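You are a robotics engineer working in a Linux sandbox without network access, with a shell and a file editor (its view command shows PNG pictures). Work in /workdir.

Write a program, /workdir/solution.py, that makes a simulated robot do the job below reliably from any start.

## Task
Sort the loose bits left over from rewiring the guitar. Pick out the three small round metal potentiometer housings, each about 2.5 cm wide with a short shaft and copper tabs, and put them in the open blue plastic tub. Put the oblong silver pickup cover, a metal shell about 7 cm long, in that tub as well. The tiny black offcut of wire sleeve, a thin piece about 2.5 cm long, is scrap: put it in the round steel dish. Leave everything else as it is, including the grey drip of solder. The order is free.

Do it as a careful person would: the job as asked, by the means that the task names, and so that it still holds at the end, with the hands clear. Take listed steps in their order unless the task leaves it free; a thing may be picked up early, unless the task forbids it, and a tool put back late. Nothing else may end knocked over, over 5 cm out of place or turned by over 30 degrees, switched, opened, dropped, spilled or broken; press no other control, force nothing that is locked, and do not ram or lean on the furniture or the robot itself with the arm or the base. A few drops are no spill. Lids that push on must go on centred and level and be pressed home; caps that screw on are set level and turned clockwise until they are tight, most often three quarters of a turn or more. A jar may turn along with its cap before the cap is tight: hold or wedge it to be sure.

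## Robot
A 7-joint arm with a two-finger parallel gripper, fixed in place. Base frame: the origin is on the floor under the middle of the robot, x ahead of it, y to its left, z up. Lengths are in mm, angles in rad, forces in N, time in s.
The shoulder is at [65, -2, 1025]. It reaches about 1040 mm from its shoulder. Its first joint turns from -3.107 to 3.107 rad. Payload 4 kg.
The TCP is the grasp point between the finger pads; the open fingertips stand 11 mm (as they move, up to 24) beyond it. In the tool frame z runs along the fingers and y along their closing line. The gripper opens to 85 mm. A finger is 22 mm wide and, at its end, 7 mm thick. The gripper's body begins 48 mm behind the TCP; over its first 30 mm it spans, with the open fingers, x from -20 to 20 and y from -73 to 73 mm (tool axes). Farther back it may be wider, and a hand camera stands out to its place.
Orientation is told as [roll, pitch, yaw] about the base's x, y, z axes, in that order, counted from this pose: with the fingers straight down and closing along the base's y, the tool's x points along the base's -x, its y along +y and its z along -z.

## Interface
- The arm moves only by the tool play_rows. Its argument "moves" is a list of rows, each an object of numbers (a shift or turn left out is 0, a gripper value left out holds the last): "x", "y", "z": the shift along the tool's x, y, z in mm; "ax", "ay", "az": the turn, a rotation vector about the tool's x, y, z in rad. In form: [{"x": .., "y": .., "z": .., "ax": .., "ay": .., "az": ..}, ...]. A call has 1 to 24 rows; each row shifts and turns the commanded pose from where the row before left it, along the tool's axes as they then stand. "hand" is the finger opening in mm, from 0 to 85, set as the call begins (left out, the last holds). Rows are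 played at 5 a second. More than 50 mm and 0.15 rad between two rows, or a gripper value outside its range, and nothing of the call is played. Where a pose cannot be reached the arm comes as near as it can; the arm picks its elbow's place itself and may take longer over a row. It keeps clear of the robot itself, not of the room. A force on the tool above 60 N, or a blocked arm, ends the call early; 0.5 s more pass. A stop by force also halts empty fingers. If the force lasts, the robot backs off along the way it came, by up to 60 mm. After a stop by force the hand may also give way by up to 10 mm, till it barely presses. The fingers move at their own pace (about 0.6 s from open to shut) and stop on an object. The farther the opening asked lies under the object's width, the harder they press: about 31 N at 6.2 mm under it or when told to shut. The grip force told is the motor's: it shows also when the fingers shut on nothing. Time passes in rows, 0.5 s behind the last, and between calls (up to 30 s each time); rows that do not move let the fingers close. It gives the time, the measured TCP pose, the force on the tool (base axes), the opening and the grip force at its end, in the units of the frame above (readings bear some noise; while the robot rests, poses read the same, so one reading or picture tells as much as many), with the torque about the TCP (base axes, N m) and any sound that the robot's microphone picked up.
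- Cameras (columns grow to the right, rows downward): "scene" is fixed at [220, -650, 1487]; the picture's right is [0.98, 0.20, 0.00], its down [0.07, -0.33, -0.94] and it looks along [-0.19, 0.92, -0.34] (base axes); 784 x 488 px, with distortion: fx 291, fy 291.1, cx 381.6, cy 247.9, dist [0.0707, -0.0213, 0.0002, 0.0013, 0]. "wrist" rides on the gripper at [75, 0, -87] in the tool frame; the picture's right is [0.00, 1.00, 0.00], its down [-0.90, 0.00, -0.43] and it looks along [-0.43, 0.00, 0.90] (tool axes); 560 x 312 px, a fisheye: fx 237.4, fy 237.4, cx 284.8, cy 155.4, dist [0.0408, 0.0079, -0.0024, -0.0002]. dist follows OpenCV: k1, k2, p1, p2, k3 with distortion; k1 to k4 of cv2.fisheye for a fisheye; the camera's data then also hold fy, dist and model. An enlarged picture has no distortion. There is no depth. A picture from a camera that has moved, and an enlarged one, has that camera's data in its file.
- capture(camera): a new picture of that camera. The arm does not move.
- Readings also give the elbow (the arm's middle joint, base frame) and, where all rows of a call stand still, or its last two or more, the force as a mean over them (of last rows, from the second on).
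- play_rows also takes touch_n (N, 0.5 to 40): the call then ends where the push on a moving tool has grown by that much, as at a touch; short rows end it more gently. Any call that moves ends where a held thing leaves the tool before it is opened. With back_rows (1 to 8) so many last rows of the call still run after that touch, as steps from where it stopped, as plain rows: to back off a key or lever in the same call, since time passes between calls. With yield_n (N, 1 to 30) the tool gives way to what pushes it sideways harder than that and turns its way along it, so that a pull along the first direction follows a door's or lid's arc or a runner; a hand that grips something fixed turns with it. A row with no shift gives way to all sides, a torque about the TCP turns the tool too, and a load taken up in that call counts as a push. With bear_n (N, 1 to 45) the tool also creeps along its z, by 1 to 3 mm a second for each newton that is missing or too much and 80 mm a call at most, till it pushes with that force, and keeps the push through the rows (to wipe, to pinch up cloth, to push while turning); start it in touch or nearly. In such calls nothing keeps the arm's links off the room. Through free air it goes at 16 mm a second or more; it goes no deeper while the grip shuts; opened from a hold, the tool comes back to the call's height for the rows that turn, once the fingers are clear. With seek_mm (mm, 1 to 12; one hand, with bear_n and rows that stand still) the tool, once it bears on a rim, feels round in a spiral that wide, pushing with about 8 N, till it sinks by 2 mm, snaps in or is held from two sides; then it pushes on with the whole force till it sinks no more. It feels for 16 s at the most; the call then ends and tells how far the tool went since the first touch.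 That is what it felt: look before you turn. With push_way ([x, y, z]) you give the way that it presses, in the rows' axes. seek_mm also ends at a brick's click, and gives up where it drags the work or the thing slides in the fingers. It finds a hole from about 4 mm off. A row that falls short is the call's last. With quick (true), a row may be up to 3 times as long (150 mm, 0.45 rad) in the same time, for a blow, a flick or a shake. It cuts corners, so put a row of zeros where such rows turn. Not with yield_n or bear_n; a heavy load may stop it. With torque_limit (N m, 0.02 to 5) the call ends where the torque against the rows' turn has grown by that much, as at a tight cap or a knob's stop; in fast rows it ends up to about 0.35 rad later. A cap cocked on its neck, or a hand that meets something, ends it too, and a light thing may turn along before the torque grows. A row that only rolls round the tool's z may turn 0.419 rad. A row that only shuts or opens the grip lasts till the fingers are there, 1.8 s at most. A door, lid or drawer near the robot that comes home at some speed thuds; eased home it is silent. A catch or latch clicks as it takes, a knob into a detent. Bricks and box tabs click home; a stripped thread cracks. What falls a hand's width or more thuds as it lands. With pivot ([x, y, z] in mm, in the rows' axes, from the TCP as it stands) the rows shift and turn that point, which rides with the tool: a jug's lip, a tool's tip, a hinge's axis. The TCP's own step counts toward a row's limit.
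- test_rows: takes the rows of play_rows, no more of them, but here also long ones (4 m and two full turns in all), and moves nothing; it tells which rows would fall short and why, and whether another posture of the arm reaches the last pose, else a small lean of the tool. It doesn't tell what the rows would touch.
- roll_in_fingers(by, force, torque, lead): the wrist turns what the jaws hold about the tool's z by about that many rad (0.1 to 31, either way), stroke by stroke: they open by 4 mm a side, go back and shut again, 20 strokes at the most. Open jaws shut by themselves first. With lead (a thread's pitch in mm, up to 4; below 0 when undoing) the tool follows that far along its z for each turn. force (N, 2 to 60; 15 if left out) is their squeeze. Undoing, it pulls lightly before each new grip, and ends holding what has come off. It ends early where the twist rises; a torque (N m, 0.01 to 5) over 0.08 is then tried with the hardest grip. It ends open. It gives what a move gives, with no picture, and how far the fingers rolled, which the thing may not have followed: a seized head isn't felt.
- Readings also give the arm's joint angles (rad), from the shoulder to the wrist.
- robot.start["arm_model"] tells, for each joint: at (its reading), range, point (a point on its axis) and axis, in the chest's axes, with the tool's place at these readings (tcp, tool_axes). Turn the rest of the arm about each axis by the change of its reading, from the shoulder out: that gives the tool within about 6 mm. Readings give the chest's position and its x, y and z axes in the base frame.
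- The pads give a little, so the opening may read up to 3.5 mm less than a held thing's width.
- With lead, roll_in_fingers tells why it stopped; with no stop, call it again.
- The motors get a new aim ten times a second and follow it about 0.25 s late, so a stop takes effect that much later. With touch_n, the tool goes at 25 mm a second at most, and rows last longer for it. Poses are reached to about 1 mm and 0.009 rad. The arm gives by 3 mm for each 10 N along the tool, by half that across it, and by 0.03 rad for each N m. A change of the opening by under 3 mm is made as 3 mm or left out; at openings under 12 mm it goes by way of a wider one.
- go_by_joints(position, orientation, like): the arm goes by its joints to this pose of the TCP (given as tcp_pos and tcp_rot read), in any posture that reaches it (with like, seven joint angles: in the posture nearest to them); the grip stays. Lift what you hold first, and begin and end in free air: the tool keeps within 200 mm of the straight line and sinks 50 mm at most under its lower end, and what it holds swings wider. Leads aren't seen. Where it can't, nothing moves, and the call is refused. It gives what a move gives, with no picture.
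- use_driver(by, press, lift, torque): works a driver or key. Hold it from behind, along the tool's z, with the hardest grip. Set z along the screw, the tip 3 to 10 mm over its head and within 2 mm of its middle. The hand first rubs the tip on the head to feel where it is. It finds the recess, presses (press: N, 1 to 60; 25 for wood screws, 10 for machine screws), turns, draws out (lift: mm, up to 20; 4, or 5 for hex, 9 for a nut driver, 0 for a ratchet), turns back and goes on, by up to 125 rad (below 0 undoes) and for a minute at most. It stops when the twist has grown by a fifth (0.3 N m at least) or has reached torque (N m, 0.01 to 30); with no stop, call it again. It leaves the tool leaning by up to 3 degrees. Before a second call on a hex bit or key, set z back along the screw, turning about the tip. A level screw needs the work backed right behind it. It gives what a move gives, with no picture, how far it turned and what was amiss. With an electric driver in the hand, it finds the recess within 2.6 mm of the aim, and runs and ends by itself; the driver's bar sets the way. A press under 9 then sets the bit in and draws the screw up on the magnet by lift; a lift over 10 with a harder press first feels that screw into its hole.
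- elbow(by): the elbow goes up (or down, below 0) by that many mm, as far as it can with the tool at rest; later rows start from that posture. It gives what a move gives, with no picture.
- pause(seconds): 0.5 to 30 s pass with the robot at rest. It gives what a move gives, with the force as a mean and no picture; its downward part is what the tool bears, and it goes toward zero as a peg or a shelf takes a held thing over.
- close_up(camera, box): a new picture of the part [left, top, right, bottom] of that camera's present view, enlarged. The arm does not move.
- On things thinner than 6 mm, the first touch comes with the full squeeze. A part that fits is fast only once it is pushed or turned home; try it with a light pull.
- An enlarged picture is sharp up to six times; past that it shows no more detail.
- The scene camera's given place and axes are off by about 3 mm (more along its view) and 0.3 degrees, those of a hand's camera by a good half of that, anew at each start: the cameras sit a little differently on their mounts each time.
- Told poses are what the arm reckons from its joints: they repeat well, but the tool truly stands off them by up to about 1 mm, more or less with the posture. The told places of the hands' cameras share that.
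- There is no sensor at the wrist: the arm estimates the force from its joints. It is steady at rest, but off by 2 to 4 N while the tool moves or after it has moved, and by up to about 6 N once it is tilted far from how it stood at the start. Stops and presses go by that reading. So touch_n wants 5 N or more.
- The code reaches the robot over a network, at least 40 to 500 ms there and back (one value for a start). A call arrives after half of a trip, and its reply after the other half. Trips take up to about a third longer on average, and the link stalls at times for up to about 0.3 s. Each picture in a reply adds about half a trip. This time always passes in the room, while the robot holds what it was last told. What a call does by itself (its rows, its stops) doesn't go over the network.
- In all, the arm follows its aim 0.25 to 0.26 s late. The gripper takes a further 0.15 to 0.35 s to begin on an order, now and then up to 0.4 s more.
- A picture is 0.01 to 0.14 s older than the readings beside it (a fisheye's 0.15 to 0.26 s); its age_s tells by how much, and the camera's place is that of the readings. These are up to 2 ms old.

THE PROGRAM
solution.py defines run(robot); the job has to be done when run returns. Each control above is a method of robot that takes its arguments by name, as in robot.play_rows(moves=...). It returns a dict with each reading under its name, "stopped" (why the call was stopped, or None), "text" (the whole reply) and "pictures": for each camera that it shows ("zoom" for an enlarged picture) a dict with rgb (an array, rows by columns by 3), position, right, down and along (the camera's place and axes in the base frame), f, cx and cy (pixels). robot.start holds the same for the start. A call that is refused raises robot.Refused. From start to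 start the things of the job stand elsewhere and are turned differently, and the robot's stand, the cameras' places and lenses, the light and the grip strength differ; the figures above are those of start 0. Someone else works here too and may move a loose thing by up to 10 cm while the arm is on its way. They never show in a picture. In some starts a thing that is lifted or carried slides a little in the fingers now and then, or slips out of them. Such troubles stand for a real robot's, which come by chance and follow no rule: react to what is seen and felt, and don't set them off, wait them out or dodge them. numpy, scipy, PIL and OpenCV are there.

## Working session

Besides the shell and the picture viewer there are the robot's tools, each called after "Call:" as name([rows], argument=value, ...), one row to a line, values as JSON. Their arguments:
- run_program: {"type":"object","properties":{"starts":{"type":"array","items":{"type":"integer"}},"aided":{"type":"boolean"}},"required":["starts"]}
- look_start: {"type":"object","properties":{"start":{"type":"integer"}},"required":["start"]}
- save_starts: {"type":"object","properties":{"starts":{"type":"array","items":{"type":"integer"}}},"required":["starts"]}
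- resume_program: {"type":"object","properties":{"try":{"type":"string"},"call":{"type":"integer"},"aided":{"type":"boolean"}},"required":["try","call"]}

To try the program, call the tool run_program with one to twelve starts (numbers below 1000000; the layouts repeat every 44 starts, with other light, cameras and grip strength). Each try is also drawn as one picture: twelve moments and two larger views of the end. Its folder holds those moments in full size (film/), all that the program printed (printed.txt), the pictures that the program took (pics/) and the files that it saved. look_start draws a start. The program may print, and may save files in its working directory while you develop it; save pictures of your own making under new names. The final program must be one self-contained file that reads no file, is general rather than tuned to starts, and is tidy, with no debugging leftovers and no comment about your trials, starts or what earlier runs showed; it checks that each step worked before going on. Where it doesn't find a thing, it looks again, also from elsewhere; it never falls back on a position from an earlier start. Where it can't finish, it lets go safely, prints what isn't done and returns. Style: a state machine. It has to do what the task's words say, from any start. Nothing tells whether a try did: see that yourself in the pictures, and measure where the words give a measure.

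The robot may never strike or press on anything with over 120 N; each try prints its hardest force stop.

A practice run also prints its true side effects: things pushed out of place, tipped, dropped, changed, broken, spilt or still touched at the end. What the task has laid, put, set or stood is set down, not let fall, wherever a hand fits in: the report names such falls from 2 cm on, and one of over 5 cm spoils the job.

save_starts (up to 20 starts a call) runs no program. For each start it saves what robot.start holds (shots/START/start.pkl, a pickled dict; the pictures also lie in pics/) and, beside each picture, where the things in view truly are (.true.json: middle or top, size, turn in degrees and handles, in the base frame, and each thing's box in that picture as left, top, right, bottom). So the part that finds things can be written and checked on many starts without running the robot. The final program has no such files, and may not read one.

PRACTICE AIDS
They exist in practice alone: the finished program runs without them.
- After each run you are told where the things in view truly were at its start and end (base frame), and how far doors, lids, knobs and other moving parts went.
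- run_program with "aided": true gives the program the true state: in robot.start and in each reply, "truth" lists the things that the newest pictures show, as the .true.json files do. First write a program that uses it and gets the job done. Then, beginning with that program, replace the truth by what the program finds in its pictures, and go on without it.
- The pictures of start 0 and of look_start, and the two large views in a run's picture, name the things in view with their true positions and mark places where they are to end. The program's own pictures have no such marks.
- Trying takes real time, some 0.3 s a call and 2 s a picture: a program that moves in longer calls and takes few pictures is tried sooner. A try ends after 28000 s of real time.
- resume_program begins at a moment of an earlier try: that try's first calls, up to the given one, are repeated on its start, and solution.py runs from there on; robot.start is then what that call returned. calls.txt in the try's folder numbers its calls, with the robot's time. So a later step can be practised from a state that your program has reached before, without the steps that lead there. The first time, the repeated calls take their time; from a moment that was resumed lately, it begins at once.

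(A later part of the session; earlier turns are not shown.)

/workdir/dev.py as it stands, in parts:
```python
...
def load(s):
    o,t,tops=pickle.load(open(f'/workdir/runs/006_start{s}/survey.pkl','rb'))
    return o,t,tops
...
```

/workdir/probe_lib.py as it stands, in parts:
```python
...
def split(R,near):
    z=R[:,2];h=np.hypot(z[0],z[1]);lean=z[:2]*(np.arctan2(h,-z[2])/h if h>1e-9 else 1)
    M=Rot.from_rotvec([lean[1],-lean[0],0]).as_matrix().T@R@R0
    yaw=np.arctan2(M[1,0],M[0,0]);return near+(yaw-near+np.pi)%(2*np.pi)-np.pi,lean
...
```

```bash
cd /workdir && sed -n 930,1410p solution.py
```

```text
        return contact, np.array([np.ptp(points[part, 0]) for part in meets])

    def _room_around(self, bit):
        """A map of how far each spot near a bit is from other things on the bench."""
        grid = Grid(bit.xy, 90, 1)
        seen, odd = bit.view.lay(grid, self.level + 4, bit.view.odd)
        own = np.zeros(seen.shape, np.uint8)
        cv2.fillConvexPoly(own, cv2.convexHull(np.int32(np.rint(bit.outline - grid.origin))), 1)
        if bit.kind is POT:
            own[np.linalg.norm(grid.xy - bit.xy - 13 * heading(bit.angle), axis=-1) < 7] = 1
        others = seen & (odd > 1) & (cv2.dilate(own, disc(9)) == 0)
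        others = cv2.morphologyEx(np.uint8(others), cv2.MORPH_OPEN, np.ones((2, 2), np.uint8)) > 0
        if not others.any():
            return grid, np.full(seen.shape, 99.0)
        return grid, ndimage.distance_transform_edt(~others) - ndimage.distance_transform_edt(others)

    def set_downs(self, load, vessel, more_to_come, blocked):
        """Poses that stand the load on the vessel's floor and leave room for what is to come, the best first."""
        axes = level_axes(vessel.angle)
        spots = Grid((0, 0), 54, 3).xy.reshape(-1, 2)
        if more_to_come:
            spot_cost = 0.7 * np.linalg.norm(abs(spots) - SLOTS[load.kind], axis=1)
        else:
            spot_cost = np.zeros(len(spots))
        spots = spots @ axes + vessel.xy
        for pose in blocked:
            spot_cost += 40 * lack(np.linalg.norm(spots - pose[:2], axis=1), 30)
        grid, room_around = vessel.room_inside()
        inside = vessel.beyond_rim(spots) < -load.kind.width / 2 - 8
        spot_cost += 60 * lack(grid.read(room_around, spots), min(load.kind.width / 2, 12)) + BARRED * ~inside
        hand = hand_points(load.release_opening, 11)
        hand = np.vstack([hand[hand[:, 2] > -130], load.points])
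        floor, now = self.level + vessel.floor, self.arm.pose
        pitches = sorted({load.pitch, load.pitch - 0.25 * np.sign(load.pitch), 0, 0.25})
        options, best = [], BARRED / 2
        for closing in vessel.angle + np.arange(12) * np.pi / 12:
            for stance, pitch, roll in self.stances(vessel.xy, closing, pitches, (0, -0.18, 0.18)):
                shape, carried = to_base(stance, hand), to_base(stance, load.points)
                lowest = shape[:, 2].min()
                cost = (spot_cost + 0.6 * np.ptp(load.points[:, 0]) * (pitch - load.pitch) ** 2 + 50 * roll ** 2
                        + 0.3 * abs(stance[3] - now[3]) + 4 * max(abs(CAMERA_TILT - pitch) - 0.45, 0)
                        + 0.2 * more_to_come * np.ptp(carried[:, :2] @ axes[0]))
                worth = cost < best + 3
                if not worth.any():
                    continue
                places = np.column_stack([spots, np.full(len(spots), floor)])[worth] - [*carried.mean(0)[:2], lowest]
                poses = np.hstack([places, np.tile(stance[3:], (len(places), 1))])
                # A knuckle that comes down on the rim only ends the descent a little early.
                points = places[:, None] + shape[shape[:, 2] < lowest + vessel.height + 10] + 3 * UP
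                walls = vessel.clearance(points, self.level, hollow=True).min(-1)
                gaps = grid.read(room_around, places[:, None, :2] + shape[shape[:, 2] < lowest + 20, :2])
                cost = (cost[worth] + 30 * lack(walls, 6.5) + 2 * lack(walls, 50) + BARRED * (walls < 2)
                        + 20 * lack(gaps.min(-1), 6) + 100 * (gaps < 2).mean(-1)
                        + self.strain(poses) + self.strain(shifted(poses, vessel.height * UP)))
                best = min(best, cost.min())
                options += zip(cost, poses)
        return cheapest_first(options)

    def paths(self, goal, opening):
        """Lists of waypoints from here to a pose, the best first. A load is carried low, over bare cloth."""
        start, load = self.arm.pose, self.arm.load
        hand = hand_points(opening, 25)
        if load:
            hand = np.vstack([hand, load.points[::5]])
        options = []
        for waypoints in self._routes(start, goal, load):
            poses = interpolate([start, *waypoints], 30, 0.25)[1:]
            if not len(poses):
                return [waypoints]
            cost = self.strain(poses).max() + np.linalg.norm(np.diff(poses[:, :3], axis=0), axis=1).sum() / 150
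            if cost >= BARRED:
                continue
            points = to_base(poses, hand)
            crowding = self.crowding(points) + 40 * lack(points[..., 2].min(-1) - self.level, 30)
            cost += crowding.max() + crowding.sum() / 5
            if load:
                cost += max(poses[:, 2].max() - max(start[2], goal[2]), 0) / 10
                below = to_base(poses, load.points).mean(1)[:, :2]
                cost += lack(self.bench.grid.read(self.bench.room, below), 45).sum()
                cost += sum(20 * lack(vessel.beyond_rim(poses[:, :2]).min(), 50)
                            for vessel in self.vessels.values() if vessel.name != load.kind.home)
            options.append((cost, waypoints))
        return cheapest_first(options)

    @staticmethod
    def _routes(start, goal, load):
        yield [goal]
        top = max(start[2], goal[2])
        detours = list(product((top, top + 60, top + 160), (-140, -70, 0, 70), (-80, 0, 80)))
        if load:
            detours += product([top], range(-105, 106, 35), range(-120, 121, 48))
        for (z, dx, dy), share in product(detours, (0, 0.5, 1)):
            via = start + share * (goal - start)
            via[:3] = *((start[:2] + goal[:2]) / 2 + (dx, dy)), z
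            yield [via, goal]
            if start[2] < z - 5:
                yield [shifted(start, min(z - start[2], 60) * UP), via, goal]


# ---------------------------------------------------------------- the job

# Where the hand stops to look over the bench, as (x, y, the way that the camera faces).
SURVEY = ((485, 100, 0.25), (630, 40, 0.1), (780, 100, 0.15), (740, 280, 0.4), (560, 250, 0.5), (455, 420, 1.5))
SEARCH = ((520, 260, 0.6), (680, 200, 0.3), (760, -20, 0), (600, -60, -0.1), (470, 130, 0.3),
          (620, 400, 0.9), (460, 520, 1.3), (380, 400, 1.6))
SURVEY_BOX = [160, 0, 410, 250]
STEREO_STEP = 45
LOOKOUT_HEIGHT = 410
MOUNTED = 15                # a look-alike this far over the bench is part of something else
MOST_TRIES = 10             # at taking a bit, for each bit that is wanted


class Job:
    """The state machine: each state is a method that returns the next state, or None at the end."""

    def __init__(self, robot):
        self.arm = Arm(robot)
        self.vessels = {
            "tub": Vessel("tub", length=150, width=100, corner=20, height=45, taper=3, floor=4),
            "dish": Vessel("dish", length=150, width=150, corner=75, height=42, taper=18, floor=14),
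        }
        self.level = self.bench = self.planner = None
        self.level_doubt = 11                       # till the bench has been felt
        self.hints = {kind: [] for kind in KINDS}   # places where bits are thought to lie
        self.upsets = {kind: [] for kind in KINDS}  # places where a bit may have tumbled
        self.brought = dict.fromkeys(KINDS, 0)      # let go in or over their vessel
        self.stacked = dict.fromkeys(KINDS, 0)      # of these, set on top of others
        self.sorted = dict.fromkeys(KINDS, 0)       # and seen to lie there
        self.tries = dict.fromkeys(KINDS, 0)
        self.searches = dict.fromkeys(KINDS, 0)
        self.failed_grasps, self.blocked_spots = [], []
        self.kind = self.bit = self.grasp = self.spot = None
        self.preparations = self.misses = 0
        self.fell_near_vessel = self.reviewed = False

    # ---- helpers

    @property
    def vessel(self):
        return self.vessels[self.kind.home]

    def go(self, goals, opening=None):
        """Goes to the first of some poses to which there is a path; tells its index, or None."""
        options = {} if opening is None else {"hand": float(opening)}
        for index, goal in enumerate(goals):
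            paths = self.planner.paths(goal, max(opening or 0, self.arm.opening))
            if paths:
                return index if self.arm.travel(paths[0], **options) else None
        return None

    def upset_near(self, bit):
        return any(np.linalg.norm(bit.xy - place) < 150 for place in self.upsets[bit.kind])

    def sightings(self, view, kind, middle, half):
        """The bits of a kind that a view shows outside the vessels; odd shapes only where one may have tumbled."""
        found = find_bits(view, kind, self.level, middle, half)
        if kind is OFFCUT:
            found = distinct([bit for bit in found if bit.misfit < ODD] + self.bench.new_offcuts(view, middle, half))
        return [bit for bit in found if all(vessel.beyond_rim(bit.xy) > -10 for vessel in self.vessels.values())
                and (bit.misfit < ODD or self.upset_near(bit))]

    def loose_bits(self, views, kind, middle=None):
        """The bits that the views show lying on the bench and not mounted on something, the surest first."""
        found, groups = [], []
        for view in views:
            found += self.sightings(view, kind, *((view.aim(self.level), 300) if middle is None else (middle, 150)))
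        for bit in sorted(found, key=lambda bit: bit.misfit):
            group = next((group for group in groups if np.linalg.norm(group[0].xy - bit.xy) < 12), None)
            if group:
                group.append(bit)
                group[0].confirmed = True
            else:
                groups.append([bit])
        groups.sort(key=lambda group: -sum(2 - bit.misfit for bit in group))
        return [group[0] for group in groups
                if height_error(group, self.level) < MOUNTED and len(self.failures_at(group[0])) < 6]

    def failures_at(self, bit):
        return [grasp for grasp in self.failed_grasps if np.linalg.norm(grasp.bit.xy - bit.xy) < 15]

    def locate(self, vessel, views):
        """Finds a vessel in the given views, or else in new ones from other places."""
        for stop in (*SEARCH, None):
            fits = [RimFit(view, vessel, self.level, view.eye[:2], 300).search() for view in views]
            fits = [fit for fit in fits if fit]
            if fits:
                _, vessel.xy, vessel.angle = max(fits, key=lambda fit: fit[0])
                return True
            if stop:
                self.arm.travel([self.arm.camera_down(stop[:2], stop[2])])
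                views = [self.arm.look()]
        return False

    def track(self, vessel, view):
        """Finds a vessel anew near its last place; tells how far its rim has moved, or None if unseen."""
        rim = RimFit(view, vessel, self.level, vessel.xy, 130)
        fit = rim.search() or rim.refine(vessel.xy, vessel.angle)
        if fit is None:
            return None
        shift, turn = np.linalg.norm(fit[1] - vessel.xy), wrap(fit[2] - vessel.angle, np.pi)
        vessel.xy, vessel.angle = fit[1], vessel.angle + turn
        return shift + abs(turn) * vessel.length / 2

    def count_in(self, vessel):
        """Looks into a vessel from above and notes what is sorted."""
        vessel.contents = []
        for height in (300, LOOKOUT_HEIGHT, 300):
            self.go(self.planner.lookouts(vessel.xy, height)[:10], 85)
            moved = self.track(vessel, self.arm.look())
            if moved is not None and moved < 30:
                view = self.arm.look_at(np.append(vessel.xy, self.level + vessel.height), 100)
                vessel.contents = find_contents(view, vessel, self.level)
                break
        for kind, count in vessel.tally(self.brought).items():
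            self.sorted[kind] = min(count + self.stacked[kind], self.brought[kind])

    def failed_pick(self):
        """Backs out of a grasp that didn't take, to look at the bit again."""
        arm, grasp = self.arm, self.grasp
        print(f"The fingers did not get the {self.kind.name}; looking again.")
        arm.set_fingers(grasp.opening)
        arm.follow([shifted(arm.pose, 10 * UP), drawn_back(grasp.pose, APPROACH)], 20)
        self.failed_grasps.append(grasp)
        self.upsets[self.kind].append(self.bit.xy)
        self.hints[self.kind].insert(0, self.bit.xy)
        return self.choose

    # ---- states

    def prepare(self):
        """Takes the working posture, with the hand open."""
        self.preparations += 1
        if self.preparations > 4:
            print("The bench could not be surveyed.")
            return self.report
        self.arm.set_fingers(20)        # a narrow hand slips past the lead
        if not self.arm.go_home():
            return self.prepare
        self.arm.set_fingers(85)
        return self.survey

    def survey(self):
        """Finds the bench's height, what stands on it, the vessels and the bits."""
        arm, pairs, zooms = self.arm, [], []
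        for *xy, facing in SURVEY:
            if arm.travel([arm.camera_down(xy, facing)]):
                second = arm.look()
                if arm.follow([shifted(arm.pose, (-STEREO_STEP, 0, 0))]):
                    pairs.append((arm.look(), second))
                    zooms.append(arm.look(SURVEY_BOX))
        levels = [level for level in starmap(bench_level, pairwise(zooms)) if level is not None]
        if len(levels) < 2:
            return self.prepare
        self.level = float(np.median(levels))
        for vessel in self.vessels.values():
            if not self.locate(vessel, [view for pair in pairs for view in pair]):
                print(f"The {vessel.name} was not found.")
                return self.report
        room = Room(self.level)
        for pair in pairs:
            room.add(*pair)
        room.settle(self.vessels.values())
        self.bench = BenchMap(zooms, self.level)
        self.planner = Planner(arm, room, self.bench, self.vessels)
        for kind in KINDS:
            self.hints[kind] = [bit.xy for bit in self.loose_bits(zooms, kind)]
        return self.choose

    def choose(self):
        """Turns to the next kind that is short: where it was seen, or else to a search."""
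        wanted = [kind for kind in KINDS
                  if self.sorted[kind] < kind.count and self.tries[kind] < MOST_TRIES * kind.count]
        for kind in wanted:
            if self.hints[kind]:
                self.kind = kind
                return self.inspect
        for kind in wanted:
            if self.searches[kind] < 2:
                self.kind = kind
                return self.search
        return self.park if self.reviewed else self.review

    def search(self):
        """Looks over the bench again, from other places, for a kind that is short."""
        arm, views = self.arm, []
        for *xy, facing in SEARCH if self.searches[self.kind] == 0 else SURVEY:
            self.go([arm.camera_down(xy, facing)], 85)
            views.append(arm.look(SURVEY_BOX))
        self.searches[self.kind] += 1
        self.hints[self.kind] = [bit.xy for bit in self.loose_bits(views, self.kind)]
        return self.choose

    def inspect(self):
        """Looks down, from two places, on where a bit should lie."""
        arm, kind = self.arm, self.kind
        place = self.hints[kind].pop(0)
        self.go(self.planner.lookouts(place, LOOKOUT_HEIGHT)[:10], 85)
        views = [arm.look_at(np.append(place, self.level), 150)]
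        self.go(self.planner.side_steps(place))
        views.append(arm.look_at(np.append(place, self.level), 150))
        for vessel in self.vessels.values():
            if vessel.beyond_rim(place) < 50:
                self.track(vessel, arm.look())
        found = [bit for bit in self.loose_bits(views, kind, place)
                 if bit.confirmed or bit.misfit < (ODD if self.upset_near(bit) else 0.4)]
        fell_near_vessel, self.fell_near_vessel = self.fell_near_vessel, False
        if not found:
            self.brought[kind] += fell_near_vessel
            return self.take_stock if fell_near_vessel else self.choose
        self.bit = min(found, key=lambda s: s.misfit + np.linalg.norm(s.xy - place) / 100)
        hints = self.hints[kind] + [s.xy for s in found]
        self.hints[kind] = [xy for index, xy in enumerate(hints)
                            if all(np.linalg.norm(xy - other) > 15 for other in [self.bit.xy, *hints[:index]])]
        return self.approach

    def approach(self):
        """Brings the open fingers up to the bit and takes a last, close look at it."""
        arm, bit = self.arm, self.bit
        self.tries[bit.kind] += 1
        failed = self.failures_at(bit)
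        grasps = self.planner.grasps(bit, failed)[:40:8]
        index = self.go([drawn_back(grasp.pose, APPROACH) for grasp in grasps], grasps[0].opening) if grasps else None
        if index is None:
            return self.choose
        self.grasp = grasp = grasps[index]
        view = arm.look_at(np.append(bit.xy, self.level), 70)
        near = [s for s in self.sightings(view, bit.kind, bit.xy, 70) if np.linalg.norm(s.xy - bit.xy) < 8]
        if near:
            grasp.pose[:2] += near[0].xy - bit.xy
            self.bit = grasp.bit = near[0]
        elif not failed:
            self.failed_grasps.append(grasp)
            self.hints[bit.kind].insert(0, bit.xy)
            return self.choose
        elif bit.misfit > 0.8 or not bit.confirmed:
            return self.choose
        return self.pick

    def pick(self):
        """Feels for the bench with the fingertips, shuts them on the bit and lifts it."""
        arm, grasp = self.arm, self.grasp
        if abs(arm.opening - grasp.opening) > 3:
            arm.set_fingers(grasp.opening)
        clear = arm.follow([drawn_back(grasp.pose, 25)], 20, touch_n=10)
        early = arm.touch_down(grasp.pose, self.level_doubt) if clear else None
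        if early is None or early > self.level_doubt + 1.5 * len(self.failures_at(self.bit)):
            return self.failed_pick()
        rise = early + 0.5 + tip_reach(grasp.width) - tip_reach(grasp.opening)
        arm.follow([shifted(grasp.pose, rise * UP)])
        arm.set_fingers(0)
        on_cord = self.kind is OFFCUT and 1.33 * OFFCUT.width < arm.opening < 0.75 * OFFCUT.length
        if on_cord or not max(self.kind.top - 3, 2) < arm.opening < 1.33 * grasp.width:
            return self.failed_pick()
        self.level = self.planner.level = self.level + early
        self.level_doubt = 3
        arm.load = Load(grasp, arm.pose, arm.opening, self.level)
        self.bench.vacate(self.bit)
        self.misses, self.blocked_spots = 0, []
        raised = shifted(arm.pose, 10 * UP)
        arm.follow([raised, drawn_back(raised, 35)], 15)
        return self.carry

    def carry(self):
        """Takes the load over the middle of its vessel, and makes sure that the vessel is still there."""
        arm, vessel = self.arm, self.vessel
        if arm.lost_load:
            return self.recover
        self.misses += 1
        if self.misses > 6:
            return self.put_back
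        more = sum(kind.count - self.sorted[kind] for kind in KINDS if kind.home == vessel.name) > 1
        spots = self.planner.set_downs(arm.load, vessel, more, self.blocked_spots)[:150:30]
        lift = vessel.height + RIM_MARGIN - vessel.floor
        index = self.go([pose_of((*vessel.xy, spot[2] + lift), spot[3], spot[4:]) for spot in spots])
        if index is None:
            return self.carry
        was, over = vessel.xy, arm.pose
        moved = self.track(vessel, arm.look())
        for height, ahead in ((330, 110), (LOOKOUT_HEIGHT, 190), (LOOKOUT_HEIGHT, 30)):
            if moved is None:       # it has gone, or the hand hides it
                self.go(self.planner.lookouts(vessel.xy, height, ahead)[:10])
                moved = self.track(vessel, arm.look())
        if moved is None or moved > 10 or self.go([over]) is None:
            return self.carry
        self.spot = shifted(spots[index], (*(vessel.xy - was), 0))
        return self.set_down

    def set_down(self):
        """Lowers the load till it stands on the vessel's floor, and lets go."""
        arm, vessel = self.arm, self.vessel
        above = shifted(self.spot, (vessel.height + RIM_MARGIN - vessel.floor) * UP)
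        early = arm.touch_down(self.spot, 6) if arm.travel([above]) else None
        if arm.lost_load:
            return self.recover
        allowed = 16 if len(self.blocked_spots) < 2 else 26     # in a full vessel, on top of the rest
        if early is None or early > allowed or not RimFit(arm.look(), vessel, self.level, vessel.xy, 0).holds():
            self.blocked_spots.append(self.spot)
            arm.follow([shifted(arm.pose, (above[2] - arm.pose[2]) * UP)], 15)
            return self.carry
        arm.follow([shifted(arm.pose, 0.7 * UP)])
        opening, arm.load = arm.load.release_opening, None
        arm.set_fingers(opening)
        arm.follow([shifted(above, 15 * UP)], 15)
        self.brought[self.kind] += 1
        self.stacked[self.kind] += bool(early > 7 and vessel.contents)
        return self.take_stock

    def take_stock(self):
        """Checks that the bit lies in its vessel; if not, it is looked for round about."""
        self.count_in(self.vessel)
        self.reviewed = False
        if self.sorted[self.kind] < self.brought[self.kind]:
            self.hints[self.kind].append(self.vessel.xy)
            self.upsets[self.kind].append(self.vessel.xy)
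        return self.choose

    def recover(self):
        """The load has slipped out: it is looked for where it fell, and then in its vessel."""
        arm = self.arm
        arm.load = None
        place = arm.pose[:2]
        print(f"The {self.kind.name} slipped out of the fingers; looking for it.")
        if self.vessel.beyond_rim(place) < 10:
            arm.follow([shifted(arm.pose, max(self.level + 100 - arm.pose[2], 0) * UP)], 20)
        self.hints[self.kind].insert(0, place)
        self.upsets[self.kind].append(place)
        self.fell_near_vessel = self.vessel.beyond_rim(place) < 80
        return self.inspect

    def put_back(self):
        """The load can't be placed: it is set down where it was taken, for another try later."""
        arm, load = self.arm, self.arm.load
        self.go([shifted(load.taken_at, 45 * UP)])
        arm.touch_down(pose_of((*arm.pose[:2], load.taken_at[2]), arm.pose[3], arm.pose[4:]), 6)
        arm.load = None
        arm.set_fingers(load.release_opening)
        arm.follow([shifted(arm.pose, 60 * UP)], 20)
        self.hints[load.kind].append(load.taken_at[:2])
        self.tries[load.kind] += MOST_TRIES // 2
        return self.choose

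    def review(self):
        """A last look into the tub and the dish."""
        for vessel in self.vessels.values():
            self.count_in(vessel)
        self.reviewed = True
        return self.choose

    def park(self):
        self.go([self.arm.HOME], 85)
        return self.report

    def after_refusal(self, state):
        """The state that ends the job safely from here."""
        self.tries = {kind: MOST_TRIES * kind.count for kind in KINDS}
        self.reviewed = True
        if self.planner is None or state in (self.put_back, self.park):
            return self.report
        return self.put_back if self.arm.load else self.park

    def report(self):
        for kind in KINDS:
            if self.sorted[kind] < kind.count:
                print(f"Not done: {kind.count - self.sorted[kind]} of {kind.count} {kind.name}(s) "
                      f"not seen in the {kind.home}.")
        if all(self.sorted[kind] == kind.count for kind in KINDS):
            print("Done: the pots and the cover are in the tub, the offcut is in the dish.")
        return None


def run(robot):
    job = Job(robot)
    state = job.prepare
    while state:
        try:
            state = state()
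        except robot.Refused as refusal:
            print(f"The robot refused a call: {refusal}")
            state = job.after_refusal(state)
```

```bash
cd /workdir && ls runs/035_start807844/pics | grep png | tail -n 14 && python3 - <<'E'
from PIL import Image
import glob
fs=sorted(glob.glob('runs/035_start807844/pics/*.png'))[-10:-4]
ims=[Image.open(f).convert('RGB') for f in fs]
ims=[i.resize((int(i.width*312/i.height),312)) for i in ims]
W=sum(i.width for i in ims[:3]); W2=sum(i.width for i in ims[3:])
S=Image.new('RGB',(max(W,W2),624))
for r,row in enumerate((ims[:3],ims[3:])):
    x=0
    for i in row: S.paste(i,(x,312*r)); x+=i.width
S.save('m_last.png'); print(fs)
E
```

```text
298_zoom.png
309_zoom.png
311_zoom.png
320_zoom.png
331_wrist.png
339_zoom.png
341_zoom.png
342_wrist.png
344_wrist.png
345_zoom.png
349_wrist.png
350_zoom.png
355_wrist.png
356_zoom.png
['runs/035_start807844/pics/331_wrist.png', 'runs/035_start807844/pics/339_zoom.png', 'runs/035_start807844/pics/341_zoom.png', 'runs/035_start807844/pics/342_wrist.png', 'runs/035_start807844/pics/344_wrist.png', 'runs/035_start807844/pics/345_zoom.png']
```

View /workdir/m_last.png

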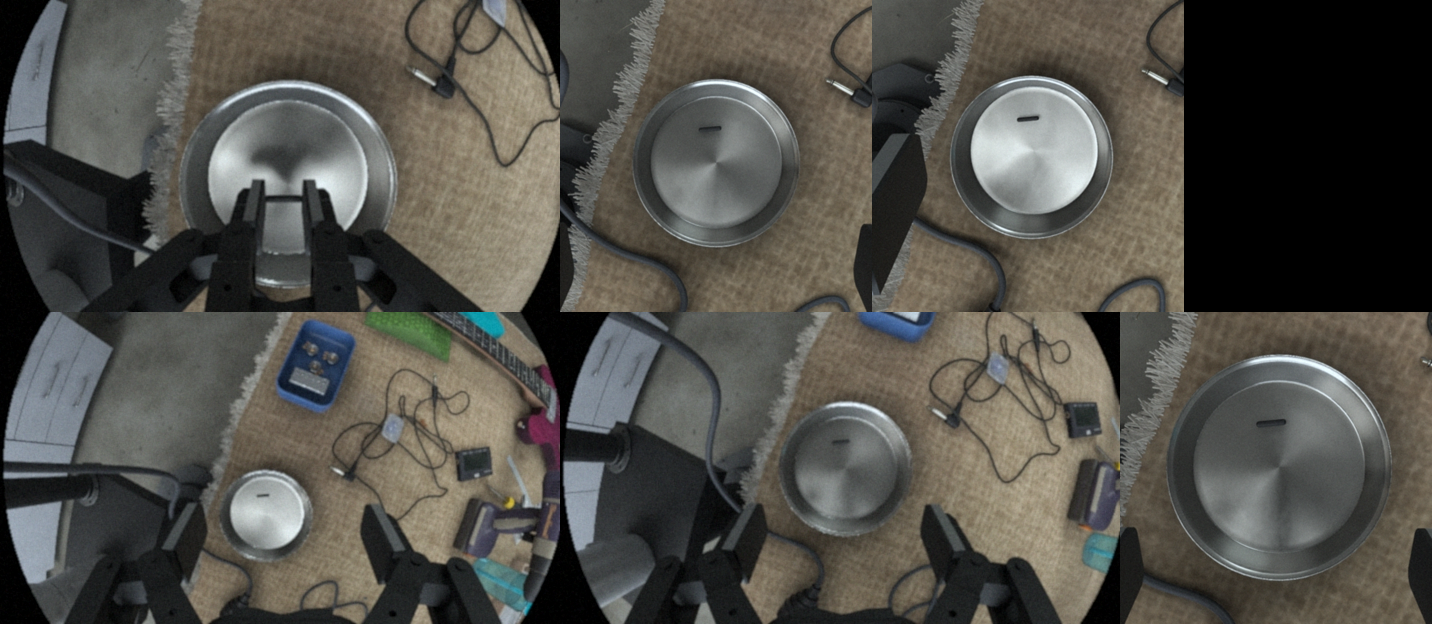

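```bash
cd /workdir && python3 - <<'E'
import glob, json, numpy as np
for d in sorted(glob.glob('runs/035_start*')):
    out=[]
    for f in sorted(glob.glob(d+'/pics/*_wrist*.json')):
        if 'true' in f: continue
        j=json.load(open(f))
        p=np.array(j['position']); 
        if p[2]>1000: continue
        r,dn,al=(np.array(j[k]) for k in ('right','down','along'))
        # tool axes from the camera's mount
        y=r; z=-0.43*dn+0.90*al; x=-0.90*dn-0.43*al
        tcp=p-75*x+87*z
        out.append((f.split('/')[-1][:3],*np.rint(tcp).astype(int)))
    low=[o for o in out if o[3]<815]
    print(d[14:], 'set-down pictures:',len(low), ' '.join(f"{o[0]}:({o[1]},{o[2]},{o[3]})" for o in out))
E
cmp solution.py runs/035_start807844/solution.py && echo same_file
```

```text
115261 set-down pictures: 5 084:(332,566,854) 089:(330,538,800) 151:(331,568,847) 155:(311,598,792) 193:(331,568,849) 198:(349,599,793) 264:(332,568,844) 269:(330,568,792) 298:(351,300,840) 302:(347,299,800)
129586 set-down pictures: 5 083:(333,518,848) 088:(335,547,794) 132:(331,518,850) 137:(315,485,795) 171:(330,519,846) 176:(347,486,792) 218:(331,518,845) 222:(329,515,791) 262:(350,247,841) 266:(365,244,800)
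154870 set-down pictures: 5 075:(378,521,854) 081:(379,492,799) 119:(381,524,847) 124:(401,551,792) 170:(380,522,849) 175:(362,548,793) 205:(380,519,845) 209:(380,520,791) 244:(400,252,842) 248:(398,259,801)
17874 set-down pictures: 5 081:(330,566,851) 086:(330,541,797) 136:(328,567,848) 141:(314,597,793) 174:(329,568,847) 179:(350,597,792) 218:(328,567,849) 222:(332,571,801) 289:(347,301,842) 293:(351,301,800)
249581 set-down pictures: 5 080:(377,620,851) 085:(373,589,794) 118:(379,619,847) 123:(358,648,793) 157:(379,620,847) 162:(388,648,794) 192:(378,619,843) 196:(377,622,789) 232:(398,349,841) 236:(402,346,799)
265887 set-down pictures: 5 109:(329,571,851) 114:(320,544,789) 148:(327,572,846) 153:(310,600,792) 188:(327,570,849) 193:(346,600,794) 240:(327,569,850) 245:(330,572,794) 306:(347,305,841) 311:(336,313,800)
608659 set-down pictures: 5 077:(330,573,849) 082:(336,541,794) 132:(330,572,849) 137:(317,601,794) 175:(331,572,847) 180:(346,601,793) 214:(331,576,845) 219:(329,568,789) 254:(352,304,843) 258:(351,307,801)
706576 set-down pictures: 5 089:(383,519,853) 094:(383,543,803) 132:(381,520,846) 137:(406,483,791) 174:(385,519,849) 179:(371,483,793) 215:(385,519,844) 219:(383,514,789) 254:(404,244,840) 258:(410,244,801)
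794334 set-down pictures: 5 078:(335,613,852) 083:(327,584,799) 120:(333,613,847) 124:(347,642,792) 162:(334,614,845) 167:(311,641,792) 203:(333,615,846) 207:(334,663,790) 239:(348,343,841) 244:(355,349,800)
807844 set-down pictures: 4 099:(328,567,848) 104:(327,540,793) 169:(326,568,845) 173:(348,597,791) 213:(326,569,847) 218:(318,597,795) 273:(329,568,844) 277:(327,569,792) 331:(345,303,841)
824491 set-down pictures: 5 079:(333,523,848) 084:(336,553,795) 148:(333,521,849) 152:(321,491,794) 189:(335,522,845) 193:(358,489,789) 229:(333,523,843) 233:(334,520,789) 289:(354,251,840) 293:(356,260,800)
926931 set-down pictures: 5 077:(327,622,854) 082:(325,590,799) 137:(325,621,846) 141:(305,652,791) 172:(324,622,846) 176:(346,650,792) 209:(325,621,844) 213:(326,626,789) 245:(347,355,841) 249:(358,352,799)
same_file
```

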